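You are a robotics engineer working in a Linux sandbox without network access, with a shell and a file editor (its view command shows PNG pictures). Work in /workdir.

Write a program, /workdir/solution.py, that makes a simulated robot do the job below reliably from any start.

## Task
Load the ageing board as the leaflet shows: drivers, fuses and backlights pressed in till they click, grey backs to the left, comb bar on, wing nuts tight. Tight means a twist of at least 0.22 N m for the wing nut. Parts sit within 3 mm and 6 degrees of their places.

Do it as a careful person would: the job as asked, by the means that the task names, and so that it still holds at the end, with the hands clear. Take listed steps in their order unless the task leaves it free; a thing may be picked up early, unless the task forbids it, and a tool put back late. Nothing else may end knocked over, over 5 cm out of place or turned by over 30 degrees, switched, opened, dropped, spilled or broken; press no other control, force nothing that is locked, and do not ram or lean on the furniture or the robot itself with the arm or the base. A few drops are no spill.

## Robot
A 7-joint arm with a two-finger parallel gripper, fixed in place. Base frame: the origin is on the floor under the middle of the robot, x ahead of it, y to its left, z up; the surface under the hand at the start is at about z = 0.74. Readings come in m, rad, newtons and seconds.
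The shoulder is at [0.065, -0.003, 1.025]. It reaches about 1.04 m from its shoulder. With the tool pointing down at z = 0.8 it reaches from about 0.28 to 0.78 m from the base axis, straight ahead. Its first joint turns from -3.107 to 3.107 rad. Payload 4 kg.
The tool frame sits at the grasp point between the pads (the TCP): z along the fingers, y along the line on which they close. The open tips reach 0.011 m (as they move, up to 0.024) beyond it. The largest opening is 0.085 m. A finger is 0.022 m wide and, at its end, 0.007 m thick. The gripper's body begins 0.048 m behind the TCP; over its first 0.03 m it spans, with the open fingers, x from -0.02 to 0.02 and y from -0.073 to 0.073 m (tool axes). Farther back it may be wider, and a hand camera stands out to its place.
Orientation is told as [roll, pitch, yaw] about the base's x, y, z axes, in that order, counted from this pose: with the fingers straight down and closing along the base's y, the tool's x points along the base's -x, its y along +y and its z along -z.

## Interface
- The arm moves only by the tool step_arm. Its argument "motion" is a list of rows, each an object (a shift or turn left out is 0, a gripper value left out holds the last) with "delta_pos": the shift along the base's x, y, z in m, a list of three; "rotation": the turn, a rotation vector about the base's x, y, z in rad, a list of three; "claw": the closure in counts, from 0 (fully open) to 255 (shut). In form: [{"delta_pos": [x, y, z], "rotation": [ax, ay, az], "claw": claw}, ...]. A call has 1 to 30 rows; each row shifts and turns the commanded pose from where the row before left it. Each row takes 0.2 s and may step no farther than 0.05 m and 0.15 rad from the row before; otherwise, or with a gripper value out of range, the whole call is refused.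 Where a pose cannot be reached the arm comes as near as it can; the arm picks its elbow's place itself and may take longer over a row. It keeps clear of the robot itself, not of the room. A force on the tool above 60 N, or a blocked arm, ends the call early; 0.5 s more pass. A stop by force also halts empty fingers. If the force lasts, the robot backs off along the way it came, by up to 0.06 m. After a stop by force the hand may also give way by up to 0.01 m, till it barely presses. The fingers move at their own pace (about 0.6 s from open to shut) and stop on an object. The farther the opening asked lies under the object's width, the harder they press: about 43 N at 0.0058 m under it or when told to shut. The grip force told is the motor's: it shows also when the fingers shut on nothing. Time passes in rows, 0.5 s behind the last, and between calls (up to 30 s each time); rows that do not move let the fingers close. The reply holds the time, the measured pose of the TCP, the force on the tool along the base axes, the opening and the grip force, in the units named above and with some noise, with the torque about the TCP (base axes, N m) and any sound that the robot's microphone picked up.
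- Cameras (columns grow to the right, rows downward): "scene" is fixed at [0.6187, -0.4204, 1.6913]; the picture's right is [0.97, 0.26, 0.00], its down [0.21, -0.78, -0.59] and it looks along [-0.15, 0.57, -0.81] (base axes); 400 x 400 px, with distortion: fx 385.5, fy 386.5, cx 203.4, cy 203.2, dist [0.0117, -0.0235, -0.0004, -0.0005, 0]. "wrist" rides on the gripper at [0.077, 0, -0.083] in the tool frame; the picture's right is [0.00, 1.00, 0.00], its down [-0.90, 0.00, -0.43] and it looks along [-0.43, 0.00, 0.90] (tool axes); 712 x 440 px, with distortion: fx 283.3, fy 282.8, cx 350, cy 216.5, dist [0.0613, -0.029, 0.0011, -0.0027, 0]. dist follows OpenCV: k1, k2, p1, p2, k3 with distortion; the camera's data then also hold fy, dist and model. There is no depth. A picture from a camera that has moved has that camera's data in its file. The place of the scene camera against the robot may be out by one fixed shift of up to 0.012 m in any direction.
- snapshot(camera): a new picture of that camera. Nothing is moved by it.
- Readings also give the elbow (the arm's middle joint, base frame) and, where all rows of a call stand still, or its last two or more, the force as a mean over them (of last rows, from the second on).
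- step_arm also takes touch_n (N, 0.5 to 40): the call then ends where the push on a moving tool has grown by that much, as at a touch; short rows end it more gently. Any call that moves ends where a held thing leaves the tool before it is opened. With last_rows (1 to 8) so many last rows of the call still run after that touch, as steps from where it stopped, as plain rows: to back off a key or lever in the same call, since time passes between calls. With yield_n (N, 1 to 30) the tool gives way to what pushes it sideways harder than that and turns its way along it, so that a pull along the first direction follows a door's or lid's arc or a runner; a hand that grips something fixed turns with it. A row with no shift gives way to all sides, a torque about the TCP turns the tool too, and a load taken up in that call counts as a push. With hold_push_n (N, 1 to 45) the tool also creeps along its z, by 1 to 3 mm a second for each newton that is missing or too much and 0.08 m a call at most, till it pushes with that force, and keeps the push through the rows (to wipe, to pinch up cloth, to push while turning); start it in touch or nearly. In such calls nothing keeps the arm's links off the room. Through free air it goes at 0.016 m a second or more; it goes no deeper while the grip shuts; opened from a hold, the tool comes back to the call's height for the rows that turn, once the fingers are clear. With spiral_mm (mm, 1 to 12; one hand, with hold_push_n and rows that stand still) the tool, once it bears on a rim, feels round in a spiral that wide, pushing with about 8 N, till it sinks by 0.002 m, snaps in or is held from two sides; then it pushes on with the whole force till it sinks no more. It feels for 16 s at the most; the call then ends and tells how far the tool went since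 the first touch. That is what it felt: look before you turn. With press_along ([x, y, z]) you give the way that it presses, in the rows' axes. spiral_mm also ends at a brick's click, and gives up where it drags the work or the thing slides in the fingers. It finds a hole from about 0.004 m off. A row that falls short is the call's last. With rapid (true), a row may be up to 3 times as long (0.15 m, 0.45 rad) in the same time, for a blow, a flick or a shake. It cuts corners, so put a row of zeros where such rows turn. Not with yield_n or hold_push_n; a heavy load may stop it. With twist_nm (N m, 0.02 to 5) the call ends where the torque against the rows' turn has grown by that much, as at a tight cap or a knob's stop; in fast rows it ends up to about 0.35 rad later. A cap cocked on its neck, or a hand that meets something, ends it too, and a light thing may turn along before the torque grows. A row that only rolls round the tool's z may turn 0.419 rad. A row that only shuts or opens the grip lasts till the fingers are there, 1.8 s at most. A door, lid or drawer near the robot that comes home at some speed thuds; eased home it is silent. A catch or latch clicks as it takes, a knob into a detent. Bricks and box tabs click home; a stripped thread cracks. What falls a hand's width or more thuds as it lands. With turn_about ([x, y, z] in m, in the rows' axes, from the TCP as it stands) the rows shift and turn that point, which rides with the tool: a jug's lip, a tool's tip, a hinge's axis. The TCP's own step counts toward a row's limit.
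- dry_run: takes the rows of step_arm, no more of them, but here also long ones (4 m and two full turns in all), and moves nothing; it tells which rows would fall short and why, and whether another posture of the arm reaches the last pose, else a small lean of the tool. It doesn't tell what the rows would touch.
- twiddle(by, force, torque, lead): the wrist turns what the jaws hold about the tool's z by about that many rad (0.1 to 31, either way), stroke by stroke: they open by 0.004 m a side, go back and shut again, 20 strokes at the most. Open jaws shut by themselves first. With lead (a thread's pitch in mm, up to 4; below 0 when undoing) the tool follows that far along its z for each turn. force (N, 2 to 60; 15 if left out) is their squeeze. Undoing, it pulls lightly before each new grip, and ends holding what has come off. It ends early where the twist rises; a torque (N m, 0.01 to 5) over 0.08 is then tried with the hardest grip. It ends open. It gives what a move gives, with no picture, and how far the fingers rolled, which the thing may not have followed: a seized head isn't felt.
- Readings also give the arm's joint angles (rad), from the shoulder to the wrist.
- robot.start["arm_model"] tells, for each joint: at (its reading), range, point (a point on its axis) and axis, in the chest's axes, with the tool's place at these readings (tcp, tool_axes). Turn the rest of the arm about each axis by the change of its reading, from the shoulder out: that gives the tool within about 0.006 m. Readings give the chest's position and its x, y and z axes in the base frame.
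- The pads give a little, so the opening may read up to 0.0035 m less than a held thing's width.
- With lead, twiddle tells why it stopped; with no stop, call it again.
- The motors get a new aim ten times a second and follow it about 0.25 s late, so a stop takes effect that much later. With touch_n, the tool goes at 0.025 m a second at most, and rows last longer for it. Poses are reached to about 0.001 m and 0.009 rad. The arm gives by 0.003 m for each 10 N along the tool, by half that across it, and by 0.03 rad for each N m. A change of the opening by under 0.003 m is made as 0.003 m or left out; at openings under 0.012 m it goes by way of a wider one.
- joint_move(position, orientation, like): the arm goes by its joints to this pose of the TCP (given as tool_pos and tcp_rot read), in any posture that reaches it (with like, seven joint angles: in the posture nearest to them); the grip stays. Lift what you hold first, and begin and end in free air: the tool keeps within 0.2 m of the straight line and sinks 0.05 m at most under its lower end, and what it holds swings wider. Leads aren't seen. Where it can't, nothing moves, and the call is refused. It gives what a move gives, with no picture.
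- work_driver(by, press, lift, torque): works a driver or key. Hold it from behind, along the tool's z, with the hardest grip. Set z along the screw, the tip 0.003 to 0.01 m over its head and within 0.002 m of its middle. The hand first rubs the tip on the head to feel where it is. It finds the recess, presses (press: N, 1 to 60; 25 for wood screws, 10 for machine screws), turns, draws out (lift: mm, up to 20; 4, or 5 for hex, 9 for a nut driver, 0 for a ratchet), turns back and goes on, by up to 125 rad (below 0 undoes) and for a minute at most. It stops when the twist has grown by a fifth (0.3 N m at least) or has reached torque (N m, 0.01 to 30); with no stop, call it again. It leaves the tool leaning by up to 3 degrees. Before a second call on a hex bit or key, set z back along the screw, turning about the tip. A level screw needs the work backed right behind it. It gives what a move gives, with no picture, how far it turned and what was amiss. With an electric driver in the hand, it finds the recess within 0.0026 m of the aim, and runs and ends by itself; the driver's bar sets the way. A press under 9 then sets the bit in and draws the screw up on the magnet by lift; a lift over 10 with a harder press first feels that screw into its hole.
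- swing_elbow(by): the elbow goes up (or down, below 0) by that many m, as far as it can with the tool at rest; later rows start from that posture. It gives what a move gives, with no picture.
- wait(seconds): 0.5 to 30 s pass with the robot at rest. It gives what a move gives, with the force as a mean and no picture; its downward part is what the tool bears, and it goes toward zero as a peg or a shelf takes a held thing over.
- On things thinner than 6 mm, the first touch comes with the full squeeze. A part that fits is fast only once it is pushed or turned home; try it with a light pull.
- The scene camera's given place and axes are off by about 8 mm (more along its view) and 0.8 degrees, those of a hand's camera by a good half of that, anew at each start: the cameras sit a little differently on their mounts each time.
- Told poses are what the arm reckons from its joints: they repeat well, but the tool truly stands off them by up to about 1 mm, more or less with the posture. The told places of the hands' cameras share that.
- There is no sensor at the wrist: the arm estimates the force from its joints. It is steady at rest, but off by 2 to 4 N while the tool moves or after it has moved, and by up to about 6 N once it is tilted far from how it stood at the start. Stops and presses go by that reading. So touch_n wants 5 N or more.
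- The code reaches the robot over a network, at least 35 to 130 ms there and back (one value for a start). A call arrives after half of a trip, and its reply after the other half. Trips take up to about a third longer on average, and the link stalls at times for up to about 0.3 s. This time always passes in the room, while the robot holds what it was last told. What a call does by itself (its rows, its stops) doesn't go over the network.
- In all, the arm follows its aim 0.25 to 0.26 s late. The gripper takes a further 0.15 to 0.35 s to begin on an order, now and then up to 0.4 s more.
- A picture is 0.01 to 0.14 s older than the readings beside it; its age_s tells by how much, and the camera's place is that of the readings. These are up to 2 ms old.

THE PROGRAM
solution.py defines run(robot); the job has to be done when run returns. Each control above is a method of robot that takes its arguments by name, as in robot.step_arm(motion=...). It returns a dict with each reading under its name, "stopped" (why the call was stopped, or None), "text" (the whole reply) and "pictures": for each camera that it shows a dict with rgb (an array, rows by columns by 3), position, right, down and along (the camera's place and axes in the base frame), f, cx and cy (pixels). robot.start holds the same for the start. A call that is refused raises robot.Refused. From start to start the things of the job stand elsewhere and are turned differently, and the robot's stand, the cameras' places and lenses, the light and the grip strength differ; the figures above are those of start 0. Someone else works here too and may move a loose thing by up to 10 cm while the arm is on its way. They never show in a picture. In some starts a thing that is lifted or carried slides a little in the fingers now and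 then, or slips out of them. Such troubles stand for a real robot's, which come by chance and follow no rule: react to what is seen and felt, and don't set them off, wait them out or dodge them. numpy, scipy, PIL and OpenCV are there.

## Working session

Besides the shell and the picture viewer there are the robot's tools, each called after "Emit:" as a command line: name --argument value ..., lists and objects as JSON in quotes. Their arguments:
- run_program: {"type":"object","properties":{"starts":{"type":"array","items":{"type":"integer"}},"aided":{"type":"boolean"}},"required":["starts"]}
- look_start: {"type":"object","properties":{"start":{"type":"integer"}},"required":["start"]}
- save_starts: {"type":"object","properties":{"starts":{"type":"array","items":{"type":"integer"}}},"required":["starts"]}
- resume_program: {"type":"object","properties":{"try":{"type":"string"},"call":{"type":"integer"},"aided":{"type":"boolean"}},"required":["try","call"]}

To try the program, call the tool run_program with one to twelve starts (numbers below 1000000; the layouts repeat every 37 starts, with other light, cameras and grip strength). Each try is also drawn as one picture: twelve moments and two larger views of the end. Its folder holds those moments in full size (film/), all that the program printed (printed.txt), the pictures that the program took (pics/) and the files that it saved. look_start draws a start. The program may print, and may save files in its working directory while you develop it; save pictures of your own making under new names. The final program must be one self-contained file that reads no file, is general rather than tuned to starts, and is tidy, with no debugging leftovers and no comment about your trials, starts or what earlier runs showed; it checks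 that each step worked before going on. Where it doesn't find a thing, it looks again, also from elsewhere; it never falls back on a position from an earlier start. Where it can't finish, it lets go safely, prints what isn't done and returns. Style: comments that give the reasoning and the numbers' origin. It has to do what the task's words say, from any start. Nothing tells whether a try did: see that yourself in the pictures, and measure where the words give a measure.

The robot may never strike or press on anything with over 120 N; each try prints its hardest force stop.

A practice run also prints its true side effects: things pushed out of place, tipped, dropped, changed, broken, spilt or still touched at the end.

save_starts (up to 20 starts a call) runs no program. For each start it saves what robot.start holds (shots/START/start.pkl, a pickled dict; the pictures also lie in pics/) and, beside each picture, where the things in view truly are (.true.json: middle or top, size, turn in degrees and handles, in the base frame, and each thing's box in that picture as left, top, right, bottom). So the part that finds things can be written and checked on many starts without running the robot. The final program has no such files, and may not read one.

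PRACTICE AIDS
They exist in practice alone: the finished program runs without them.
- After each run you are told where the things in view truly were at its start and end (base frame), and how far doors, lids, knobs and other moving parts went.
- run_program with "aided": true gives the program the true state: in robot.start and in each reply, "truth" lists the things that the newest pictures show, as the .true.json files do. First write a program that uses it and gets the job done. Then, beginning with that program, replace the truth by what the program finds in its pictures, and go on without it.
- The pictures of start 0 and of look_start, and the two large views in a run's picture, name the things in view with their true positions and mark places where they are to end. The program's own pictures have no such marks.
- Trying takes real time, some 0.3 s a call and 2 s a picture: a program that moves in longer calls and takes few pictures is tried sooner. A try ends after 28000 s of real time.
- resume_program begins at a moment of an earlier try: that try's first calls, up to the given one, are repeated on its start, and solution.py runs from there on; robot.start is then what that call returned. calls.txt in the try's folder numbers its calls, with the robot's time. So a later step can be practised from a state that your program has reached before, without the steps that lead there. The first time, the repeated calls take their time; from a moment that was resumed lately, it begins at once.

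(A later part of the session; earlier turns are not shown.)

```bash
cd /workdir && cat src/50_bench.py
```

```text
# ---------------------------------------------------------------- what is where

# Colours after balancing a picture so that the table top shows as TABLE_COLOUR.
TABLE_COLOUR, BROWN, PRINT_GREEN = np.array([[46, 100, 88], [128, 104, 82], [50, 118, 72]], float)
PAINTS = {"white": (1, 1, 1), "green": (0.48, 1, 0.48), "orange": (1, 0.6, 0.16),
          "purple": (0.62, 0.36, 1), "blue": (0.25, 0.45, 1)}


def colour_scores(rgb):
    """How near each colour is in hue to each of PAINTS, as cosines."""
    rgb = np.asarray(rgb) / (np.linalg.norm(rgb, axis=-1, keepdims=True) + 1e-6)
    return rgb @ np.array([unit(paint) for paint in PAINTS.values()]).T


def colour_at(views, points, screens=Boxes.around()):
    """The median colour of some points over the views that show them; black if none does."""
    seen = []
    for view in views:
        px = view.pixels(points)
        shown = view.sees(px) & ~blocked(view.pose.p, points, (view.hand + screens).planes())
        seen.extend(view.sample(px[None], view.rgb)[0][shown])
    return np.median(seen, axis=0) if seen else np.zeros(3)


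def disc(diameter):
    return cv2.getStructuringElement(cv2.MORPH_ELLIPSE, (int(diameter) | 1,) * 2)


def grid(frame, half_x, half_y, cell):
    """A table of points on the frame's level plane."""
    x, y = np.meshgrid(np.arange(-half_x, half_x, cell), np.arange(-half_y, half_y, cell))
    return frame(np.dstack([x, y, 0 * x]))


def coverage(views, points, test):
    """For each point the share of the views showing it in which its colour passes the test."""
    passed, shown = np.zeros((2, *points.shape[:2]), np.float32)
    for view in views:
        clear = view.filled.copy()
        view.paint(clear, view.hand.corners(), 0)
        px = view.pixels(points)
        clear = view.sample(px, clear, cv2.INTER_NEAREST)
        passed += clear * test(*view.sample(px, view.rgb).transpose(2, 0, 1))
        shown += clear
    return passed / np.maximum(shown, 1)


def find_patch(cover, points, inside, outside, yaws):
    """Slides and turns a stencil over the map, for the most cover inside and the least outside.

    inside and outside are lists of solids seen from above. Returns the stencil's pose and the
    mean cover inside less that outside.
    """
    step, best = points[0, 1] - points[0, 0], (-1.0, None)
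    cell, size = np.linalg.norm(step), np.abs(np.vstack(outside)).max() * 1.42
    x, y = np.meshgrid(*[np.arange(-int(size / cell), int(size / cell) + 1) * cell] * 2)
    spots = np.column_stack([x.ravel(), y.ravel(), 0 * x.ravel()])
    for yaw in yaws:
        inner, outer = (Boxes.around(*solids).grown(UP).at(flat_pose((0, 0, 0), yaw - bearing(step))).holds(spots)
                        for solids in (inside, outside))
        outer &= ~inner
        stencil = (inner / inner.sum() - outer / outer.sum()).reshape(x.shape).astype(np.float32)
        _, score, _, (col, row) = cv2.minMaxLoc(cv2.filter2D(cover, -1, stencil, borderType=cv2.BORDER_CONSTANT))
        if score > best[0]:
            best = score, flat_pose(points[row, col], yaw)
    return best[1], best[0]


def with_rim(solid):
    """A solid's corners pushed 20 mm outwards."""
    return solid + np.sign(solid) * 20 * MM


class Bench:
    """The places of the fixtures and the parts, and the specks: small cells in which something
    lies that has not been recognised yet."""

    CELL = 2 * MM

    def __init__(self):
        self.table = 0.74       # the task's figure, until the board has been measured
        self.board = self.plate = self.rack = self.leaflet = None
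        self.parts, self.zone_colours = [], ()
        self.specks, self.speck_colours = np.zeros((0, 3)), np.zeros(0, int)
        self.rim = None         # the table's edge, as rows (normal, offset)

    # Finding the fixtures.

    def find_board(self, views):
        """The print is greener than the table and has less blue in it."""
        points = grid(flat_pose([*views[0].pose.p[:2], self.table + BOARD_HEIGHT * MM]), 0.8, 0.8, 5 * MM)
        cover = coverage(views, points, lambda r, g, b: (g > 1.2 * r) & (b < 0.76 * g))
        guess, score = find_patch(cover, points, [PRINT], [with_rim(PRINT)], np.arange(0, 180, 3) * DEG)
        if score < 0.35:
            return False
        fits = [fit_pose(views, BOARD.model, guess @ flat_pose((0, 0, 0), yaw), (10, 10, 4), (0.3, 0.3, 3),
                         (8, 6, 4, 3, 2)) for yaw in (0, np.pi)]
        self.board, share = max(fits, key=lambda f: f[1])
        return share > 0.4

    def find_surroundings(self, views):
        """The table's edge, the two brown plates and the leaflet, which stand about square to the board."""
        points = grid(flat_pose([*self.board.p[:2], self.table], bearing(self.board.x)), 0.8, 0.5, 4 * MM)
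        teal = coverage(views, points, lambda r, g, b: (g > 1.3 * r) & (b > 0.7 * g) & (g > 30)) > 0.7
        _, patches = cv2.connectedComponents(cv2.morphologyEx(teal.astype(np.uint8), cv2.MORPH_OPEN, disc(5)))
        self.rim = ConvexHull(points[patches == np.bincount(patches[patches > 0]).argmax(), :2]).equations
        inland = self.inland(points) > 0.01
        yaws = bearing(self.board.x) + np.arange(-24, 25, 3) * DEG
        brown = inland * coverage(views, points, lambda r, g, b: (r > 1.08 * g) & (g > 1.05 * b))
        purple = coverage(views, points + 15 * MM * UP, lambda r, g, b: (b > 1.5 * g) & (r > 1.2 * g))
        plates = []
        for _ in range(2):
            pose, score = find_patch(brown, points, [PLATE_TOP], [with_rim(PLATE_TOP)], yaws)
            if score < 0.3:
                return False
            near = span(points - pose.p) < 0.16
            brown[near] = 0
            plates.append((purple[near].sum(), pose))
        (_, self.rack), (_, self.plate) = sorted(plates, key=lambda p: p[0])       # the fuses are on the plate
        pale = inland * coverage(views, points, lambda r, g, b: (r > 0.8 * g) & (b > 0.8 * g))
        self.leaflet, score = find_patch(pale, points, [box((-211, 211), (0, 60), (0, 1))],
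                                         [box((-241, 241), (-30, 30), (0, 1))], yaws)
        return score > 0.3 and self.fit_surroundings(views, (16, 12, 8, 5, 3))

    def fit_surroundings(self, views, reaches):
        shares = []
        for name, model, z in (("plate", PLATE.model, PLATE_HEIGHT), ("rack", RACK.model, PLATE_HEIGHT),
                               ("leaflet", LEAFLET, 0)):
            guess = getattr(self, name)
            pose, share = fit_pose(views, model, guess.raised(self.table + z * MM - guess.p[2]),
                                   (15, 15, 0.5), (0.05, 0.05, 4), reaches, spacing=6)
            setattr(self, name, pose)
            shares.append(share)
        return min(shares) > 0.1

    def calibrate(self, views):
        """Fits the board's pose together with the true seat of the camera on the hand, which is
        some 5 mm and half a degree from the told one. Returns that correction."""
        def place(x, k):
            # Moving the camera comes to the same as moving the board the other way.
            return views[k].pose @ (views[k].told @ Pose().nudged(x[:6])).inv() @ self.board.nudged(x[6:])

        sigma = [*mm(6, 6, 6), 0.01, 0.01, 0.01, *mm(10, 10, 5), 0.002, 0.002, 0.03]
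        x, share = fit(views, BOARD.model, place, sigma, (12, 10, 8, 6, 4, 3, 2, 2), spacing=6)
        if share < 0.5:
            raise Trouble("the board does not look the same from all sides")
        self.board, mount = self.board.nudged(x[6:]), Pose().nudged(x[:6])
        self.table = self.board.p[2] - BOARD_HEIGHT * MM
        for view in views:
            view.pose = view.told @ mount
        return mount

    def take_stock(self, views):
        """Reads the zones' colours, and lists the parts. Those in holders are placed by their holders."""
        stripes = [colour_scores(colour_at(views, self.board(mm(*[(x + d, -9.1, 0) for d in (-20, 0, 20)]))))
                   for x in ZONES]
        order = max(itertools.permutations(range(3)), key=lambda o: sum(s[k] for s, k in zip(stripes, o)))
        self.zone_colours = [COLOURS[k] for k in order]
        self.parts = [Part(FUSE, "purple", self.plate @ flat_pose(mm(x, y - 1, 3))) for x, y in FUSE_HOLDERS]
        self.parts += [Part(TUBE, "white", self.plate @ flat_pose(mm(x, y, 0))) for x, y in TUBE_PLACES]
        cards = [Part(CARD, None, self.rack @ flat_pose(mm(x, y, 0), 90 * DEG)) for x, y in CARD_HOLDERS]
        screens = Boxes.join(CARD.boxes.at(card.pose) for card in cards)
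        for card in cards:
            # One face is the grey back. A coloured face tells the colour and the way round; a
            # white backlight's way round shows by its tab once it is out of the rack.
            faces = [colour_scores(colour_at(views, card.pose(mm(*[(x, y, 70) for x in (-8, 0, 8)])), screens))[:3]
                     for y in (-2, 2)]
            front = max((0, 1), key=lambda k: faces[k][1:].max() - faces[k][0])
            card.colour = COLOURS[faces[front].argmax()]
            if front and card.colour != "white":
                card.pose = card.pose @ flat_pose((0, 0, 0), np.pi)
        self.parts += cards + [Part(BAR, "blue")] + [Part(DRIVER, colour) for colour in COLOURS[::-1]]
        self.parts += [Part(NUT, "white") for _ in STUDS]

    # The room that things take up.

    def inland(self, points):
        """How far inside the table's edge each point lies."""
        return -(points[..., :2] @ self.rim[:, :2].T + self.rim[:, 2]).max(-1)

    def tops(self):
        """The boxes that parts can lie on."""
        return Boxes.join([PLATE.base.at(self.plate), RACK.base.at(self.rack), BOARD.base.at(self.board)])

    def height_under(self, points):
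        """The height of the table, plate or board under each point."""
        heights, tops = np.full(len(points), self.table), self.tops()
        for k, pose in enumerate((self.plate, self.rack, self.board)):
            heights[tops[[k]].grown(UP).holds(points)] = pose.p[2]
        return heights

    def known(self, but=None):
        """The boxes of everything recognised that stands on the tops, but for one part."""
        return Boxes.join([BOARD.fittings.at(self.board), PLATE.fittings.at(self.plate), RACK.fittings.at(self.rack),
                           LEAFLET_BOXES.at(self.leaflet)]
                          + [p.kind.boxes.at(p.pose) for p in self.parts if p is not but and p.pose])

    def obstacles(self, but=None, margin=1.5 * MM):
        """What the hand must keep out of. A speck counts as 16 mm high, like a lying nut."""
        ground = Boxes.around(box((-2000, 2000), (-2000, 2000), (-50, 0))).at(flat_pose(UP * self.table))
        if self.leaflet is None:
            return ground.grown(UP * 0.28)      # until the leaflet is found, it may be anywhere
        low = self.specks[self.specks[:, 2] < self.table + 0.01]        # those on the board are mostly glare
        specks = Boxes(low + 8 * MM * UP, np.tile(np.eye(3), (len(low), 1, 1)), np.tile(mm(1, 1, 8), (len(low), 1)))
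        return (ground + self.tops()).grown(0.3 * MM) + (self.known(but) + specks).grown(margin)

    # Finding loose things.

    def strangeness(self, view, points, on_board):
        """How far the view's colour at each point is from that of the bare top in any light.
        NaN where something known is in the way."""
        top = view.filled.copy()
        view.paint(top, self.tops().corners()[:2], 2, rim=4)
        view.paint(top, self.tops().corners()[2:], 0)
        view.paint(top, [self.board(PRINT)], 3)
        view.paint(top, [self.board(s) for s in STRIPES], 0)
        view.paint(top, (self.known() + view.hand).corners(), 0)
        px = view.pixels(points)
        top = view.sample(px, top * view.filled, cv2.INTER_NEAREST)
        rgb = view.sample(px, view.rgb)
        off = [np.linalg.norm(rgb - np.clip(rgb @ bare / (bare @ bare), 0, 1.35)[..., None] * bare, axis=2)
               for bare in (TABLE_COLOUR, BROWN, PRINT_GREEN)]       # shadows darken without limit
        # An edge of a brown plate shows a mixture of the two colours.
        off = np.choose(top, [np.nan, *off, np.abs(rgb @ unit(np.cross(TABLE_COLOUR, BROWN)))])
        return np.where((top == 3) == on_board, off, np.nan), rgb

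    def map_specks(self, views, frame, half_x, half_y):
        """Renews the specks in a rectangle. Glare wanders from view to view and things do not,
        so a cell holds something only if it looks strange in over two thirds of the views of it."""
        points = grid(frame, half_x, half_y, self.CELL)
        points[..., 2] = self.height_under(points.reshape(-1, 3)).reshape(points.shape[:2])
        on_board = points[..., 2] > self.table + 15 * MM
        off, rgb = map(np.array, zip(*(self.strangeness(v, points + 7 * MM * UP, on_board) for v in views)))
        count = (~np.isnan(off)).sum(0)
        seen = (count >= 2) & (self.inland(points) > 12 * MM)
        pick = np.argsort(off, axis=0)[(count // 3,) + tuple(np.indices(count.shape))]       # NaN sorts last
        off = np.where(seen, np.take_along_axis(off, pick[None], 0)[0], 0).astype(np.float32)
        # What glare is left is wider than any part.
        strange = cv2.morphologyEx(off, cv2.MORPH_TOPHAT, disc(48 * MM / self.CELL)) > 26
        rows, cols = (2 * k for k in np.nonzero(strange[::2, ::2]))
        cells = np.rint((frame.inv()(self.specks)[:, :2] + [half_x, half_y]) / self.CELL).astype(int)
        within = ((cells >= 0) & (cells < seen.shape[::-1])).all(1)
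        self.keep_specks(~(within & seen[cells[:, 1] * within, cells[:, 0] * within]))
        self.specks = np.vstack([self.specks, points[rows, cols]])
        self.speck_colours = np.append(self.speck_colours, colour_scores(rgb[pick[rows, cols], rows, cols]).argmax(1))

    def keep_specks(self, which):
        self.specks, self.speck_colours = self.specks[which], self.speck_colours[which]

    def enter(self, part, pose):
        """Notes where a part is. The specks on it and in a 7 mm fringe of blur are explained by it."""
        part.pose, part.measured = pose, True
        self.keep_specks(~part.kind.boxes.at(pose).grown(7 * MM).holds(self.specks + 7 * MM * UP))

    def heaps(self, part):
        """Groups of specks that have the part's colour and are no wider than it, the fullest first."""
        wanted = [part.colour] + ["white"] * (part.kind is CARD)       # a backlight may show its back
        left = self.specks[np.isin(self.speck_colours, [list(PAINTS).index(c) for c in wanted])]
        heaps = []
        while len(left):
            near = span(left[:, None] - left) < part.kind.radius + 3 * MM
            middle = left[near[near.sum(1).argmax()]].mean(0)
            taken = span(left - middle) < part.kind.radius + 5 * MM
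            heaps.append(left[taken])
            left = left[~taken]
        return [heap for heap in heaps if len(heap) >= 3]

    def free_spots(self, part):
        """Four places on the bare table with the most room round them, near the part and where
        the arm moves most freely, 0.58 m from its base."""
        points = grid(flat_pose(UP * self.table), 0.8, 0.8, 0.02).reshape(-1, 3)
        points = points[(np.abs(span(points) - 0.58) < 0.18) & (self.inland(points) > part.kind.radius + 0.03)]
        things = (self.known(part) + self.tops())
        room = np.linalg.norm(np.maximum(np.abs(np.einsum("nij,mni->mnj", things.R, points[:, None] - things.p))
                                         - things.half, 0), axis=2).min(1)
        room = np.minimum(room, span(points[:, None] - self.specks).min(1, initial=1)) - part.kind.radius
        worth = np.minimum(room, 0.07) - 0.15 * np.abs(span(points) - 0.58) - 0.04 * span(points - part.middle)
        spots = []
        for k in np.argsort(-worth):
            if room[k] > 0.015 and len(spots) < 4 and all(span(points[k] - spot) > 0.08 for spot in spots):
                spots.append(points[k])
        return spots
```

```bash
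cd /workdir && cat src/60_plan.py src/70_eyes.py
```

```text
# ---------------------------------------------------------------- ways and grasps

class Mover:
    """Takes the hand, and what it holds, from pose to pose without touching anything."""

    def __init__(self, arm, bench):
        self.arm, self.bench = arm, bench

    def possible(self, pose, hand, obstacles, strain=0.6):
        """Whether the arm reaches the pose without much strain, and it and `hand` are clear there."""
        if hand.at(pose).meets(obstacles):
            return False
        kinematics = self.arm.kinematics
        q = kinematics.posture(pose)
        return q is not None and kinematics.strain(q) < strain and not kinematics.forearm(q).meets(obstacles)

    def way(self, start, goal, hand):
        """The lowest sweep from over the start to over the goal that keeps 12 mm from everything.
        Nothing overhangs, so the way straight up from a clear pose is clear too."""
        obstacles = self.bench.obstacles(margin=0).grown(12 * MM)
        for height in (0, 0.07, 0.11, 0.15, 0.2, 0.26, 0.33, 0.4):
            poses = sweep(*(p.raised(max(0, self.bench.table + height - p.p[2])) for p in (start, goal)))
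            if (not any(hand.at(p).meets(obstacles) for p in poses)
                    and all(self.possible(p, hand, obstacles, strain=2.5) for p in poses[::-2])):
                return poses
        return None

    def go(self, goal, opening=None, load=Boxes.around()):
        arm = self.arm
        hand = hand_boxes(arm.width) + hand_boxes(opening or arm.width) + load
        # If there is no direct way, the hand goes by way of an easy pose half way round.
        out = level(level(arm.aim.p) + level(goal.p))
        easy = Pose(0.48 * out + UP * (self.bench.table + 0.3), hand_axes(out))
        ways = [self.way(arm.aim, goal, hand)]
        if ways[0] is None:
            ways = [self.way(arm.aim, easy, hand), self.way(easy, goal, hand)]
        if None in ways:
            raise Trouble("there is no clear way for the hand")
        # Each leg is a call of its own, since the arm cuts corners within a call.
        for way in ways:
            if way[0].p[2] > arm.aim.p[2] + MM:
                arm.move(way[0])
            arm.move(*way[1:], opening=opening)
        if arm.aim.p[2] > goal.p[2] + 2 * MM:
            arm.move(goal)


# hand: the tool's pose in the part's frame. opening: of the fingers before and after the grip.
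Grasp = namedtuple("Grasp", "cost hand width opening")


class Grasps(list):
    """The grasps of a part that rests in one way, with their costs and axes as arrays."""

    # With more lean the camera (below 0) or the wrist (above 0) would touch the table.
    LEANS = np.arange(-40, 66, 5) * DEG

    def __init__(self, kind, pose, floor):
        for rank, (axis, width, point, bite) in enumerate(kind.grips):
            centre = pose(point)
            bite = min(bite, centre[2] - floor - 1.2 * MM)
            axes = np.unique(np.round([s * twin.R @ axis for twin in kind.twins for s in (1, -1)], 6) + 0.0, axis=0)
            axes = [y for y in axes @ pose.R.T if abs(y[2]) < np.sin(20 * DEG)]
            for y, lean, share in itertools.product(axes, self.LEANS, (1, 0.7, 0.45)):
                R = hand_axes(np.cross(y, -UP), lean)
                R = turn(turn_onto(R[:, 1], y)) @ R
                # A leaning pad (22 mm wide) holds with its lower corner, which goes `bite` deep.
                sin = abs(np.sin(lean))
                x = max(0, 11 * MM - share * bite * sin) * min(1, 2 * sin)
                depth = (share * bite - (11 * MM - x) * sin) / np.cos(lean)
                hand = pose.inv() @ pose_with(R, [-np.sign(lean) * x, 0, tip_reach(width) - depth], centre)
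                if depth > 0.2 * MM and not hand_boxes(width)[8:].at(hand).meets(kind.boxes.grown(2 * MM)):
                    self += [Grasp(0.8 * rank + 1 - share + extra, hand, width, max(width + gap, 14 * MM))
                             for extra, gap in ((0, 10 * MM), (0.4, 5.5 * MM))]
        self.at_home = 0.0      # added to the costs at the slot, once it is known which grasps work there
        self.costs = np.array([grasp.cost for grasp in self])
        self.axes = np.array([grasp.hand.R for grasp in self]).reshape(-1, 3, 3)
        self.points = np.array([grasp.hand.p for grasp in self]).reshape(-1, 3)

    def efforts(self, pose, kinematics):
        """For each grasp of the part at this pose, a quick figure that is least with the fingers down,
        the camera on the side away from the robot and the elbow half bent; infinite if out of the question."""
        _, y, z = (pose.R @ self.axes).transpose(2, 1, 0)
        yaw = np.arctan2(y[0], -y[1])
        lean = np.arctan2(z[0] * np.cos(yaw) + z[1] * np.sin(yaw), -z[2])
        stretch = np.abs(np.linalg.norm(pose(self.points) - WRIST * z.T - kinematics.points[1], axis=1) - 0.5)
        yaw = np.abs(wrap(yaw - bearing(pose.p)))
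        fair = (np.abs(y[2]) < 0.35) & (np.abs(lean - self.LEANS.mean()) < 58 * DEG) & (stretch < 0.22) & (yaw < 2.8)
        return np.where(fair, lean ** 2 + 0.1 * yaw ** 2 + (stretch / 0.22) ** 12, np.inf)


class Planner:
    """Finds how to take a part and where to put it, so that it gets to its slot in the end.

    The fingers close along a level line, and the hand leans about that line. A part that lies
    on its side is taken with a lean one way and stood up with a lean the other way. If that
    cannot be done in one go, the part is first put on a free spot, turned as is handier.
    """

    def __init__(self, mover, part, home):
        self.mover, self.bench, self.part, self.kind, self.home = mover, mover.bench, part, part.kind, home
        self.obstacles, self.verdicts = self.bench.obstacles(but=part), {}

    def works(self, grasp, pose):
        """Whether the hand can be in this grasp of the part at this pose, and can rise from there."""
        key = id(grasp), pose.p.tobytes(), pose.R.tobytes()
        if key not in self.verdicts:
            tool, hand = pose @ grasp.hand, hand_boxes(grasp.opening) + hand_boxes(grasp.width)
            self.verdicts[key] = (self.mover.possible(tool, hand, self.obstacles)
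                                  and self.mover.possible(tool.raised(0.1), hand, self.obstacles, strain=1.5))
        return self.verdicts[key]

    def options(self, grasps, pose, goal):
        """The cost of each grasp for taking the part from the pose to each twin of the goal."""
        ends = [goal @ twin for twin in self.kind.twins]
        efforts = np.array([grasps.efforts(p, self.mover.arm.kinematics) for p in (pose, *ends)])
        costs = grasps.costs + efforts[0] + efforts[1:]
        if goal is self.home:
            costs[:, -grasps.axes[:, 2, 2] < np.cos(self.kind.slant)] = np.inf
            costs += grasps.at_home
        return ends, costs

    def transfer(self, grasps, pose, goal):
        """The easiest grasp that works at both ends, and the twin that it leads to; or None."""
        ends, costs = self.options(grasps, pose, goal)
        for flat in np.argsort(costs, axis=None)[:np.isfinite(costs).sum()]:
            grasp, end = grasps[flat % len(grasps)], ends[flat // len(grasps)]
            if self.works(grasp, pose) and self.works(grasp, end):
                return grasp, end
        return None

    def stages(self):
        """Poses to let the part go in on the free spots, each with the pose it then rests in and
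        its grasps there. A nut falls onto its foot from a tilt of up to 30 degrees, as its middle
        is then still over it."""
        kind, stages, spots = self.kind, [], self.bench.free_spots(self.part)
        for rest in kind.rests:
            grasps = Grasps(kind, kind.resting(rest, np.zeros(3)), 0)
            ends, costs = self.options(grasps, self.home, self.home)
            grasps.at_home = np.array([[0 if cost < np.inf and self.works(grasp, end) else np.inf
                                        for grasp, cost in zip(grasps, row)] for end, row in zip(ends, costs)])
            tilts = (0, 12, 24) if kind is NUT and rest[2, 2] > 0.99 else (0,)
            for spot, yaw, tilt in itertools.product(spots, range(0, 360, 30), tilts):
                R = turn(UP * (bearing(spot) + yaw * DEG)) @ rest
                stages.append((kind.resting(R @ turn(EX * tilt * DEG), spot), kind.resting(R, spot), grasps, tilt / 8))
        return stages

    def search(self, grasps, pose, regrasps):
        """The first step of a way home with so many regrasps, or None."""
        if not regrasps:
            return self.transfer(grasps, pose, self.home)
        ranked = []
        for release, rest, onward, cost in self.stages:
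            cost += self.options(grasps, pose, release)[1].min(initial=np.inf)
            if regrasps == 1:
                cost += self.options(onward, rest, self.home)[1].min(initial=np.inf)
            ranked.append((cost, release, rest, onward))
        for cost, release, rest, onward in sorted(ranked, key=lambda r: r[0])[:60]:
            step = cost < np.inf and self.transfer(grasps, pose, release)
            if step and self.search(onward, rest, regrasps - 1):
                return step
        return None

    def plan(self):
        """The next grasp, the pose to take the part to, and whether that is its home."""
        pose = self.part.pose
        grasps = Grasps(self.kind, pose, self.bench.height_under(self.part.middle[None])[0])
        for regrasps in range(3):
            step = self.search(grasps, pose, regrasps)
            if step:
                return *step, regrasps == 0
            grasps.costs[[not self.works(grasp, pose) for grasp in grasps]] = np.inf
        raise Trouble(f"the {self.kind.name} cannot be gripped where it lies")


# ---------------------------------------------------------------- looking

class Eyes:
    """Takes pictures with the hand camera, and finds and measures things in them."""

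    # Sight lines in the tool frame that pass the open fingers: one for a single picture, and three
    # that are about 45 degrees apart for measuring in depth.
    AHEAD = [unit([-0.2, 0, 1])]
    TRIPLE = [unit([0.05, 0.45, 1]), unit([-0.5, 0, 1]), unit([0.05, -0.45, 1])]
    # Points to look at (board frame) that cover the table as far as the arm reaches.
    SURVEY = [(-0.3, -0.12), (-0.25, 0.1), (0, 0.1), (0, -0.12), (0.22, -0.12), (0.22, 0.12), (0.42, 0.12),
              (0.42, -0.12)]

    def __init__(self, mover):
        self.mover, self.arm, self.bench = mover, mover.arm, mover.bench
        self.mount, self.gain = Pose(), np.ones(3)

    def shoot(self):
        """A picture, balanced by the table top: exposure and colour cast change between pictures."""
        picture = self.arm.robot.snapshot(camera="wrist")["pictures"]["wrist"]
        colours = np.asarray(picture["rgb"], float)[::3, ::3, :3].reshape(-1, 3)
        r, g, b = (colours * self.gain).T
        teal = (g > 1.5 * r) & (b > 0.72 * g) & (b < 1.1 * g) & (g > 25)
        if teal.mean() > 0.04:
            self.gain = TABLE_COLOUR / np.median(colours[teal], axis=0)
        return View(picture, hand_boxes(self.arm.width)[:9].at(self.arm.pose), self.gain, self.mount)

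    def viewpoints(self, point, lines, heights, sides=(0, 40, -40, 80, -80, 120, -120),
                   leans=(15, 25, 35, 45, 5, -10), part=None):
        """Poses, all turned alike, from which the camera sees the point along each of the lines.
        Poses with something else in the way are taken only if there are no others."""
        obstacles, hand = self.bench.obstacles(margin=0).grown(12 * MM), hand_boxes(FULL_OPEN)
        screens = self.bench.known(but=part).grown(6 * MM) if self.bench.leaflet else Boxes.around()
        screens = screens[screens.p[:, 2] + screens.extent()[:, 2] > point[2] + 0.04].planes()
        for hidden, height, side, lean in itertools.product((0, 1, 3), heights, sides, leans):
            R = hand_axes(heading(bearing(point) + side * DEG), lean * DEG)
            eyes = [point + sight * height / sight[2] for sight in lines @ R.T]
            poses = [pose_with(R, CAMERA, eye) for eye in eyes]
            if (sum(blocked(eye, point[None], screens)[0] for eye in eyes) <= hidden
                    and all(self.mover.possible(pose, hand, obstacles) for pose in poses)):
                return poses
        return []

    def look(self, point, lines, heights, **options):
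        views = []
        for pose in self.viewpoints(point, lines, heights, **options):
            self.mover.go(pose, FULL_OPEN)
            views.append(self.shoot())
        return views

    def scan(self, height, shift=(0, 0)):
        """Pictures from all over the table."""
        return [view for x, y in self.SURVEY for view in
                self.look(self.bench.board([x + shift[0], y + shift[1], -0.02]), self.AHEAD, [height, 0.42])]

    def map_table(self, views):
        self.bench.map_specks(views, flat_pose(self.bench.board.p, bearing(self.bench.board.x)), 0.7, 0.4)

    def survey(self):
        """Finds the fixtures, calibrates the camera on the board, and maps the loose things."""
        arm, bench = self.arm, self.bench
        arm.move(arm.aim.raised(max(0, bench.table + 0.4 - arm.aim.p[2])), opening=FULL_OPEN)
        arm.joint_move(self.viewpoints(np.array([0.55, 0.1, bench.table]), self.AHEAD, [0.55])[0])
        views = [self.shoot()]
        others = [(0.5, -0.3), (0.35, 0.45), (0.6, 0.2)]
        while not bench.find_board(views[-1:]):
            if not others:
                raise Trouble("the board was not found")
            views += self.look(np.array([*others.pop(), bench.table]), self.AHEAD, [0.5])
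        views += self.scan(0.42)
        if not bench.find_surroundings(views):
            bench.leaflet = None
            views += self.scan(0.48, (-0.1, 0.05))
            if not bench.find_surroundings(views):
                raise Trouble("the parts' holders were not found")
        bench.take_stock(views)
        # The camera's seat shows only between views in which the hand is turned very differently.
        for side, leans in ((-90, (45, 35, 25)), (-90, (-10, 0)), (0, (20,)), (90, (-10, 0)), (90, (45, 35, 25))):
            sides = [(bearing(bench.board.y) - bearing(bench.board.p)) / DEG + side]
            views += self.look(bench.board.p, self.AHEAD, [0.22, 0.26, 0.3], sides=sides, leans=leans)
        self.mount = bench.calibrate(views)
        bench.fit_surroundings(views, (8, 5, 3, 2))
        bench.take_stock(views)
        self.map_table(views)

    # Loose parts.

    def match(self, views, part, heap):
        """Tries the part's model on a heap of specks, in each way that it can lie. Returns the best
        pose and its score: the share of its outline that lies on edges, less a little for specks
        that it leaves unexplained."""
        kind, bench = part.kind, self.bench
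        middle = heap.mean(0)
        middle[2] = bench.height_under(middle[None])[0]
        long_way = bearing(np.linalg.eigh(np.cov(heap[:, :2].T))[1][:, 1])
        screens = bench.known(but=part)
        screens = screens[span(screens.p - middle) < 0.25]
        step = 90 if kind.radius > 0.03 else 20       # a long part's direction shows in its specks
        guesses = [kind.resting(turn(UP * (long_way + yaw * DEG)) @ R, middle) for R in kind.lies
                   for yaw in range(0, 360 // len(kind.twins) if abs(R[2, 2]) > 0.99 else 360, step)]
        for keep, shift, swing, reaches in ((10, (5, 5, 1), (3, 3, 8), (9, 5)), (3, (2, 2, 2), (6, 6, 5), (5, 4, 3)),
                                            (1, (1, 1, 1), (3, 3, 3), (3, 2))):
            fits = []
            for guess in guesses:
                pose, share = fit_pose(views, kind.model, guess, shift, swing, reaches, kind.middle,
                                       screens=screens, spacing=max(3, 60 * kind.radius))
                explained = kind.boxes.at(pose).grown(5 * MM).holds(heap + 7 * MM * UP).mean()
                fits.append((share - 0.5 * (1 - explained), pose))
            fits = sorted(fits, key=lambda f: -f[0])[:keep]
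            guesses = [pose for _, pose in fits]
        return fits[0]

    def examine(self, part, point):
        """Looks closely at a point where the part may lie, and enters whichever of the missing
        parts is there."""
        bench = self.bench
        heights = np.array([0.17, 0.21, 0.26, 0.32]) + max(0, part.kind.radius - 0.09)
        views = self.look(point + 7 * MM * UP, self.TRIPLE, heights)
        if not views:
            return
        size = part.kind.radius + 0.07
        bench.map_specks(views, flat_pose(point), size, size)
        found = []
        for other in {(p.kind, p.colour): p for p in [*bench.parts, part] if p.pose is None}.values():
            heaps = [h for h in bench.heaps(other) if span(h.mean(0) - point) < other.kind.radius + 0.01]
            if heaps:
                found.append((*self.match(views, other, heaps[0]), other))
        score, pose, other = max(found, key=lambda f: f[0], default=(0, None, None))
        if score > 0.45:
            bench.enter(other, pose)

    def find(self, part, last_seen=None):
        """Looks for a part: where it was last seen, at specks of its colour, and then, from
        nearer and from other places, over the whole table again."""
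        bench = self.bench
        if last_seen is not None:
            self.examine(part, np.append(last_seen[:2], bench.height_under(last_seen[None])))
        for height, shift in ((None, None), (0.36, (0.03, 0.03)), (0.28, (-0.06, -0.03)), (0.28, (0.1, 0.08))):
            if part.pose is None and height:
                self.map_table(self.scan(height, shift))
            tried = []
            while part.pose is None and len(tried) < 6:
                points = [heap.mean(0) for heap in bench.heaps(part)]
                points = [p for p in points if all(span(p - t) > 0.015 for t in tried)]
                if not points:
                    break
                tried.append(points[0])
                self.examine(part, points[0])
        if part.pose is None:
            raise Trouble(f"a {part.kind.name} was not found")

    # Measuring from one picture.

    def refit(self, view, part, shift, swing, reaches=(8, 5, 3, 2)):
        """The part's pose and the share of its outline that the view bears out. One picture tells
        little about depth, so the part's height is held to what is known."""
        return fit_pose([view], part.kind.model, part.pose, (shift, shift, 0.4), (swing,) * 3, reaches,
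                        part.kind.middle, screens=self.bench.known(but=part))

    def board_near(self, view, slot, load):
        """The board's pose as it looks from here. This takes out the arm's own error, which is up
        to 1 mm and changes with its posture."""
        bench = self.bench
        screens = Boxes.join([load] + [p.kind.boxes.at(p.pose) for p in bench.parts if p.pose])
        pose, share = fit_pose([view], BOARD.model, bench.board, (1, 1, 0.5), (0.05, 0.05, 0.15), (5, 3, 2),
                               slot.pose.p * [1, 1, 0], screens=screens, spacing=5)
        return pose if share > 0.4 else bench.board

    def in_hand(self, view, kind, held):
        """The held part's pose in the tool frame. The pads fix it along y; it can have slid along
        x and z and turned about y. That is believed only if it fits the picture much better."""
        tool = self.arm.pose
        pivot = held.inv()([0, 0, tip_reach(self.arm.width) - 5 * MM])
        (near, near_share), (far, far_share) = (
            fit_pose([view], kind.model, tool @ held, shift, swing, reaches, pivot, tool.R)
            for shift, swing, reaches in (((0.7, 0.2, 0.4), (0.3, 1.5, 0.3), (4, 3, 2)),
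                                          ((3, 0.3, 4), (0.5, 6, 0.5), (16, 12, 8, 5, 3, 2))))
        if far_share > max(near_share + 0.2, 0.5):
            return tool.inv() @ far
        return tool.inv() @ near if near_share > 0.4 else held

    @staticmethod
    def tab_is_flipped(view, pose):
        """Whether a backlight's golden tab lies on the other side than its pose says."""
        ends = [colour_at([view], pose(mm(*[(s * x, 0, 3) for x in (8, 10, 12)]))) for s in (1, -1)]
        here, there = (r - b for r, _, b in ends)
        return there > here + 20
```

```bash
cd /workdir && cat src/80_job.py exp/dbg.py exp/x1.py exp/dev.py mk.sh lg.sh
```

```text
# ---------------------------------------------------------------- the job

class Job:
    HOVER = 0.035       # the hand takes its last picture this far over a grasp
    CLEAR = 0.012       # and a held part's foot is then this far over its socket or stud

    def __init__(self, robot):
        self.arm, self.bench = Arm(robot), Bench()
        self.mover = Mover(self.arm, self.bench)
        self.eyes = Eyes(self.mover)
        self.undone = ["the whole job"]
        # The part in the hand, its grasp, its pose in the tool frame, and where it came from.
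        self.part = self.grasp = self.held = self.origin = None

    # Taking and leaving parts.

    def pick(self, part, grasp):
        arm, kind = self.arm, part.kind
        for _ in range(2):
            self.mover.go((part.pose @ grasp.hand).raised(self.HOVER), grasp.opening)
            pose, share = self.eyes.refit(self.eyes.shoot(), part, 2, 0.7 if part.measured else 4)
            if share < 0.35:
                raise Lost(part, part.middle)
            moved, part.pose = np.linalg.norm(pose(kind.middle) - part.middle), pose
            if moved < 3 * MM:
                break
        tool = part.pose @ grasp.hand
        arm.move(tool.raised(self.HOVER - 0.01))
        if arm.lower(tool.p[2], 12) > 2.5 * MM:
            raise Lost(part, part.middle)
        arm.grip(0)
        # Closing centres the part between the pads and squares it to them.
        held = arm.pose.inv() @ part.pose
        centre = held(grasp.hand([0, 0, tip_reach(grasp.width)]))
        held = held.turned(turn_onto(held.R @ grasp.hand.y, EY), centre).shifted(-EY * centre[1])
        self.part, self.grasp, self.held, self.origin = part, grasp, held, part.pose
        part.pose = None
        self.check_grip()
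        arm.move(arm.aim.raised(0.04), step=0.012)      # the deepest holder is 25 mm deep
        self.check_grip()

    def check_grip(self):
        if abs(self.arm.width - self.grasp.width) > 2.5 * MM:
            raise Lost(self.part, (self.arm.pose @ self.held)(self.part.kind.middle))

    def carry(self, pose):
        """Brings the held part to the pose."""
        self.mover.go(pose @ self.held.inv(), load=self.part.kind.boxes.at(self.held).grown(2 * MM))
        self.check_grip()

    def let_go(self, pose):
        """Opens the fingers and lifts them off the part, which is now at the pose."""
        self.arm.ease_off()
        self.arm.grip(self.grasp.opening)
        self.part.pose, self.part = pose, None
        self.arm.move(self.arm.aim.raised(self.HOVER), step=0.015)

    def set_down(self, pose):
        """Puts the held part down at the pose, by feel."""
        self.carry(pose.raised(0.035))
        self.held = self.eyes.in_hand(self.eyes.shoot(), self.part.kind, self.held)
        tool = pose @ self.held.inv()
        self.arm.move(tool.raised(0.028))
        self.arm.lower(tool.p[2] - 2 * MM, 6)
        self.let_go(pose)

    # Fitting parts.

    def line_up(self, slot, home):
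        """Holds the part just over its slot, by a picture of both. Returns the part's home and the
        tool's pose there."""
        eyes, kind = self.eyes, slot.kind
        self.carry(home.raised(slot.depth + self.CLEAR))
        view = eyes.shoot()
        self.held = eyes.in_hand(view, kind, self.held)
        if kind is CARD and eyes.tab_is_flipped(view, self.arm.pose @ self.held):
            flip = flat_pose((0, 0, 0), np.pi)
            self.held, self.origin = self.held @ flip, self.origin @ flip
            self.carry(home.raised(slot.depth + self.CLEAR))
            view = eyes.shoot()
        board = eyes.board_near(view, slot, kind.boxes.at(self.arm.pose @ self.held))
        tool = board @ self.bench.board.inv() @ home @ self.held.inv()
        self.arm.move(tool.raised(slot.depth + 4 * MM))
        return tool

    def enter(self, tool, slot):
        """Lowers the part into its socket or onto its stud; if it lands on the rim, it feels round.
        Returns whether it got past the rim."""
        arm, rim = self.arm, tool.p[2] + slot.depth - 0.8 * MM
        arm.lower(max(tool.p[2], rim - 9 * MM), 8)
        if arm.pose.p[2] > rim:
            arm.press(12, spiral_mm=3)
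        return arm.pose.p[2] < rim

    def plug(self, tool, slot):
        """Presses harder step by step till the part clicks."""
        self.arm.sounds = ""
        if self.enter(tool, slot):
            for force in (20, 30, 38, 45):
                if not self.clicked():
                    self.arm.press(force)
        return self.clicked() and self.arm.pose.p[2] < tool.p[2] + 2.5 * MM

    def clicked(self):
        return "snap" in self.arm.sounds or "click" in self.arm.sounds

    def slide_on(self, tool, slot):
        """A tube or the bar goes down the studs till it rests."""
        if self.enter(tool, slot):
            self.arm.lower(tool.p[2] - 2 * MM, 10)
            self.arm.press(12)
        return self.arm.pose.p[2] < tool.p[2] + 2 * MM

    def screw_on(self, tool, slot):
        raise Trouble("not yet")

    def install(self, slot, home):
        part, arm = self.part, self.arm
        method = {TUBE: self.slide_on, BAR: self.slide_on, NUT: self.screw_on}.get(slot.kind, self.plug)
        for _ in range(3):
            tool = self.line_up(slot, home)
            if method(tool, slot):
                self.let_go(home)
                part.fitted = True
                pose, share = self.eyes.refit(self.eyes.shoot(), part, 1, 2)
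                return
            arm.ease_off()
            arm.move(arm.aim.raised(tool.p[2] + slot.depth + self.CLEAR - arm.aim.p[2]), step=0.01)
        raise Trouble("it does not go in")

    def load(self, slot):
        """Brings a part of the right kind and colour to the slot."""
        spare = [p for p in self.bench.parts if (p.kind, p.colour, p.fitted) == (slot.kind, slot.colour, False)]
        part = min(spare, key=lambda p: p.pose is None)
        last_seen, trouble = None, Trouble("it needs too many regrasps")
        for _ in range(7):
            try:
                if part.pose is None:
                    self.eyes.find(part, last_seen)
                grasp, goal, is_home = Planner(self.mover, part, self.bench.board @ slot.pose).plan()
                self.pick(part, grasp)
                if is_home:
                    return self.install(slot, goal)
                self.set_down(goal)
                last_seen, part.pose = part.middle, None
            except Lost as lost:
                trouble, last_seen = lost, lost.place
                self.part = part.pose = None
                self.arm.grip(self.arm.width + 8 * MM)
                self.arm.move(self.arm.aim.raised(self.HOVER), step=0.015)
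        raise trouble

    def work(self):
        self.eyes.survey()
        slots = leaflet_steps(self.bench.zone_colours)
        self.undone = [slot.name for slot in slots]
        for part in self.bench.parts:
            if part.pose is None:
                self.eyes.find(part)
        for slot in slots:
            self.load(slot)
            self.undone.remove(slot.name)

    def finish(self):
        """Puts back whatever is still held, and takes the hand up out of the way."""
        if self.part:
            self.set_down(self.origin)
        self.arm.move(self.arm.aim.raised(max(0, self.bench.table + 0.25 - self.arm.aim.p[2])))


def run(robot):
    job = Job(robot)
    for step in (job.work, job.finish):
        try:
            step()
        except Trouble as trouble:
            print(f"Stopped: {trouble}.")
    print("Not done: " + ", ".join(job.undone) if job.undone else "The board is loaded.")


# ---- development logging (not part of the final program)
import pickle, time, traceback
np.set_printoptions(suppress=True, precision=2, linewidth=200)
_F=open('log.txt','w'); LOG=[]; _N=[0]; _T0=time.process_time(); JOB=[None]
def note(*a):
    print(*a,file=_F); _F.flush()
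def pp(P): return 'None' if P is None else '%s %s'%(np.round(P.p*1e3,1),np.round(Rotation.from_matrix(P.R).as_euler('ZYX',degrees=True),1))
import warnings; warnings.filterwarnings('ignore',message='Gimbal')
def _st(o):
    if isinstance(o,Pose): return ('Pose',o.p,o.R)
    return o
_call=Arm.call
def _dbg(self,name,**a):
    s=_call(self,name,**a); r=self.reply; _N[0]+=1
    known=('mean force','time_s','tool_pos','tcp_rot','contact_force','wrist_torque','width','grasp_force','joint angles','elbow','chest','joints allow')
    extra=[l[:200] for l in r['text'].split('\n') if not l.startswith(known)]
    extra=[('touch' if 'changed by as much as was asked' in l else l) for l in extra]
    e=(self.pose.p-self.aim.p)*1e3; er=turn_between(self.aim.R,self.pose.R)/DEG
    note('    #%d %s%s t=%.0f p=%s e=%s er=%s F=%s Tz=%s w=%.1f'%(_N[0],len(a['motion']) if 'motion' in a else name,{k:v for k,v in a.items() if k not in('motion','position','orientation','like','press_along')} or '',r['time_s'],np.round(np.array(r['tool_pos'])*1e3,1),e.round(1),er.round(1),self.force,r['wrist_torque'][2],r['width']*1e3),extra or '')
    return s
Arm.call=_dbg
class _Rob:
    def __init__(s,r): s._r=r
    def __getattr__(s,k): return getattr(s._r,k)
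    def snapshot(s,**k):
        r=s._r.snapshot(**k); _N[0]+=1; s.truth=r.get('truth'); return r
_shoot=Eyes.shoot
def _sh(self):
    v=_shoot(self); v.n=_N[0]; v.truth=self.arm.robot.truth
    b=self.bench; j=JOB[0]
    LOG.append(dict(n=v.n,gain=self.gain,mount=_st(self.mount),tool=_st(self.arm.pose),width=self.arm.width,truth=v.truth,q=self.arm.reply['joint angles'],
        fix=[_st(x) for x in (b.board,b.plate,b.rack,b.leaflet)],table=b.table,rim=b.rim,zones=b.zone_colours,specks=(b.specks.astype('f4'),b.speck_colours.astype('i1')),
        parts=[(p.kind.name,p.colour,_st(p.pose),p.fitted) for p in b.parts],held=(j.part.kind.name,_st(j.held)) if j.part else None))
    note('    #%d picture'%v.n)
    return v
Eyes.shoot=_sh
WORD={'driver':'driver','fuse':'fuse','backlight':'backlight','spacer tube':'tube','comb bar':'comb','wing nut':'nut'}
def vs(view,kind,pose):
    ts=[t for t in (view.truth or []) if WORD[kind.name] in t['name']]
    if not ts or pose is None: return ''
    t=min(ts,key=lambda t:np.linalg.norm(np.array(t['centre'])-pose(kind.middle)))
    return 'TRUTH %s d=%s tilt %s/%.0f yaw %s'%(t['name'][:9],((np.array(t['centre'])-pose(kind.middle))*1e3).round(1),t['tilt'],pose.tilt/DEG,t['yaw'])
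def _wrap(cls,name,after=None,before=None):
    f=getattr(cls,name)
    def g(*a,**k):
        if before: note(before(*a,**k))
        t=time.process_time()
        try: r=f(*a,**k)
        except Trouble as e:
            note('  !! %s.%s: %r'%(cls.__name__,name,e)); raise
        if after: note(after(r,*a,**k),'(%.1fs)'%(time.process_time()-t))
        return r
    setattr(cls,name,g)
_wrap(Bench,'calibrate',lambda r,s,v:'CAL mount %s board %s'%(pp(r),pp(s.board)))
_wrap(Eyes,'survey',lambda r,s:'SURVEY %s specks %d cards %s'%([pp(s.bench.board.inv()@x) for x in (s.bench.plate,s.bench.rack,s.bench.leaflet)],len(s.bench.specks),[p.colour[0]+('' if p.pose.y@s.bench.board.x<0 else '!') for p in s.bench.parts if p.kind is CARD]))
_wrap(Eyes,'match',lambda r,s,v,p,h:'  match #%d %s %s n=%d score %.2f %s %s'%(v[0].n,p.colour,p.kind.name,len(h),r[0],pp(r[1]),vs(v[-1],p.kind,r[1])))
_wrap(Eyes,'examine',before=lambda s,p,pt,*a,**k:'  examine for %s %s at %s'%(p.colour,p.kind.name,(pt*1e3).round()))
_wrap(Eyes,'refit',lambda r,s,v,p,*a,**k:'  refit #%d %s share %.2f moved %s rot %s %s'%(v.n,p.kind.name,r[1],((r[0](p.kind.middle)-p.middle)*1e3).round(1),(turn_between(p.pose.R,r[0].R)/DEG).round(1),vs(v,p.kind,r[0])))
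_wrap(Eyes,'board_near',lambda r,s,v,slot,l:'  board_near #%d d=%s'%(v.n,(((r@slot.pose).p-(s.bench.board@slot.pose).p)*1e3).round(1)))
_wrap(Eyes,'in_hand',lambda r,s,v,k,h:'  in_hand #%d foot d(tool)=%s rot %s shares %s %s'%(v.n,((r.p-h.p)*1e3).round(1),(turn_between(h.R,r.R)/DEG).round(1),np.round(_SH[-2:],2),vs(v,k,s.arm.pose@r)))
_SH=[]; _fp=fit_pose
def fit_pose(*a,**k):
    r=_fp(*a,**k); _SH.append(r[1]); return r
def _plan(r,s):
    g,end,ish=r; a=s.part.pose@g.hand; b=end@g.hand
    return '  plan %s w=%.0f open=%.0f pick yaw %.0f lean %.0f -> %s yaw %.0f lean %.0f at %s tilt %.0f hand %s'%(s.kind.name,g.width*1e3,g.opening*1e3,wrap(stance(a)[0]-bearing(a.p))/DEG,stance(a)[1]/DEG,'HOME' if ish else 'stage',wrap(stance(b)[0]-bearing(b.p))/DEG,stance(b)[1]/DEG,(end.p*1e3).round(),end.tilt/DEG,(g.hand.p*1e3).round(1))
_wrap(Planner,'plan',_plan)
_wrap(Job,'load',before=lambda s,slot:'== %s'%slot.name)
_wrap(Job,'pick'); _wrap(Job,'install'); _wrap(Mover,'go')
_wrap(Job,'line_up',lambda r,s,*a:'  line_up tool home %s'%(r.p*1e3).round(1))
for _m in ('plug','slide_on','screw_on'): _wrap(Job,_m,lambda r,s,tool,slot:'  seat %s %s d=%s'%(slot.name,r,((s.arm.pose.p-tool.p)*1e3).round(1)))
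_init=Job.__init__
def _ji(self,robot):
    _init(self,_Rob(robot)); JOB[0]=self
Job.__init__=_ji
_run=run
def run(robot):
    try: _run(robot)
    except Exception:
        note(traceback.format_exc()); print(traceback.format_exc()[-600:])
    note('END cpu %.0f'%(time.process_time()-_T0))
    pickle.dump(LOG,open('log.pkl','wb'))
_steps=leaflet_steps
def leaflet_steps(z):
    s=_steps(z); return [s[k] for k in (3,6,10,15,16,17,18,19)]
def _work(self):
    self.eyes.survey(); self.undone=[]
    for slot in leaflet_steps(self.bench.zone_colours): self.load(slot)
Job.work=_work
def _nut(self):
    v=self.eyes.shoot(); note('   ',[{k:t[k] for k in ('centre','yaw','tilt','foot_top_z')} for t in v.truth if 'nut' in t['name']], self.arm.reply["joint angles"][6], self.arm.reply['wrist_torque'])
def _screw(self,tool,slot):
    arm=self.arm
    arm.lower(tool.p[2]+slot.depth-6*MM,6); _nut(self)
    arm.press(6); _nut(self)
    if 'left' in slot.name:
        for k in range(3):
            arm.call('twiddle',by=8,force=15,torque=0.35,lead=1.25); arm.aim=arm.pose; note(arm.reply['text'][-700:]); _nut(self)
    else:
        for k in range(2):
            arm.rows([{'rotation':[0,0,-0.2]}]*5,hold_push_n=6,press_along=[0.,0.,-1.],twist_nm=0.4); _nut(self)
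        arm.aim=arm.pose
        for k in range(3):
            arm.call('twiddle',by=25,force=30,torque=0.35,lead=1.25); arm.aim=arm.pose; note(arm.reply['text'][-700:]); _nut(self)
    return True
Job.screw_on=_screw
import pickle,glob,sys,time
for f in sorted(glob.glob('/workdir/src/*.py')): exec(compile(open(f).read(),f,'exec'))
np.set_printoptions(suppress=True,linewidth=170,precision=3)
@functools.lru_cache(None)
def loadlog(run): return pickle.load(open(f'/workdir/runs/{run}/log.pkl','rb'))
def rpose(r): return Pose(r['tool_pos'],Rotation.from_euler('xyz',r['tcp_rot']).as_matrix()@TOOL_DOWN)
def mkview(l,gain=1,mount=Pose()): return View(l[1],hand_boxes(l[2]['width'])[:9].at(rpose(l[2])),gain,mount)
def draw(view,model,pose,s=2,crop=None,col=(0,0,255),im=None,screens=Boxes.around(),mid=None):
    if im is None: im=cv2.resize(np.clip(view.rgb[:,:,::-1],0,255).astype('u1'),None,fx=s,fy=s,interpolation=cv2.INTER_CUBIC)
    pts,_,_=model.outline(view,pose,screens,1.0)
    for p in view.pixels(pose(pts)):
        q=np.rint((p+0.5)*s-0.5).astype(int)
        if 0<=q[0]<im.shape[1] and 0<=q[1]<im.shape[0]: im[q[1],q[0]]=col
    if crop:
        c=(view.pixels(pose(model.start.mean(0) if mid is None else mid))*s).astype(int); im=cv2.copyMakeBorder(im,crop,crop,crop,crop,0)
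        c=np.clip(c,0,[im.shape[1]-2*crop,im.shape[0]-2*crop]); im=im[c[1]:c[1]+2*crop,c[0]:c[0]+2*crop]
    return im
def montage(ims,cols,out='/workdir/v/a.png'):
    ims=[cv2.cvtColor(i,cv2.COLOR_GRAY2BGR) if i.ndim==2 else i for i in ims]
    h=max(i.shape[0] for i in ims); w=max(i.shape[1] for i in ims)
    ims=[cv2.copyMakeBorder(i,0,h-i.shape[0],0,w-i.shape[1],0) for i in ims]
    cols=min(cols,len(ims))
    while len(ims)%cols: ims.append(np.zeros_like(ims[0]))
    cv2.imwrite(out,np.vstack([np.hstack(ims[i:i+cols]) for i in range(0,len(ims),cols)]))
def pp(P): return '%s %s'%(np.round(P.p*1e3,1),np.round(Rotation.from_matrix(P.R).as_euler('ZYX',degrees=True),1))
import warnings; warnings.filterwarnings('ignore',message='Gimbal')
import json
from PIL import Image
KINDS={k.name:k for k in (DRIVER,FUSE,CARD,TUBE,BAR,NUT)}
def _ps(o): return None if o is None else Pose(o[1],o[2])
def entry(run,n):
    return [e for e in loadlog(run) if e['n']<=n][-1]
@functools.lru_cache(None)
def _pics(run): return [(f[:-5],json.load(open(f))) for f in sorted(glob.glob(f'/workdir/runs/{run}/pics/*_wrist.json'))[1:]]
def picture(run,n):
    L=loadlog(run); k=[e['n'] for e in L].index(n); P=_pics(run)
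    f,d=P[k] if len(P)==len(L) else min(P,key=lambda p:np.linalg.norm(p[1]['position']-_ps(L[k]['tool'])(CAMERA)))
    assert np.linalg.norm(d['position']-_ps(L[k]['tool'])(CAMERA))<0.003
    return dict(d,rgb=np.array(Image.open(f+'.png').convert('RGB')))
def view_of(run,e,mount=None):
    if isinstance(e,int): e=entry(run,e)
    v=View(picture(run,e['n']),hand_boxes(e['width'])[:9].at(_ps(e['tool'])),e['gain'],mount or _ps(e['mount'])); v.n=e['n']; v.truth=e['truth']; return v
class FakeRobot:
    class Refused(Exception): pass
    def __init__(s,k=0): s.start=pickle.load(open(f'/workdir/shots/{k}/start.pkl','rb'))
def state(run,n):
    e=entry(run,n); j=Job(FakeRobot()); b=j.bench
    b.board,b.plate,b.rack,b.leaflet=map(_ps,e['fix']); b.table=e['table']; b.rim=e['rim']; b.zone_colours=e['zones']
    b.specks,b.speck_colours=e['specks'][0].astype(float),e['specks'][1].astype(int)
    for name,col,pose,fit_ in e['parts']:
        p=Part(KINDS[name],col,_ps(pose)); p.fitted=fit_; b.parts.append(p)
    t=_ps(e['tool']); j.arm.aim=t; j.arm.reply=dict(j.arm.reply,tool_pos=t.p,tcp_rot=Rotation.from_matrix(t.R@TOOL_DOWN).as_euler('xyz'),width=e['width'])
    j.eyes.mount=_ps(e['mount'])
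    if e['held']: j.held=_ps(e['held'][1])
    return j
def bgr(v,s=1): return cv2.resize(np.clip(v.rgb[:,:,::-1],0,255).astype('u1'),None,fx=s,fy=s,interpolation=cv2.INTER_AREA if s<1 else cv2.INTER_CUBIC)
#!/bin/sh
# mk.sh [extra files]: development build with logging
cd /workdir && cat src/*.py exp/dbg.py "$@" > solution.py && python -m pyflakes solution.py 2>/dev/null | head; python -m py_compile solution.py
#!/bin/sh
# lg.sh start from-pattern [width]: the newest log of a start, without plain moves
R=$(ls -d /workdir/runs/*_start$1 | tail -1); echo $R
sed -n "/$2/,\$p" $R/log.txt | grep -v picture | grep -v "^    #[0-9]* [0-9]* t=.*[0-9] $" | sed 's/ er=\[[^]]*\]//; s/ (0.[0-9]s)//; s/  */ /g' | cut -c1-${3:-220}
```

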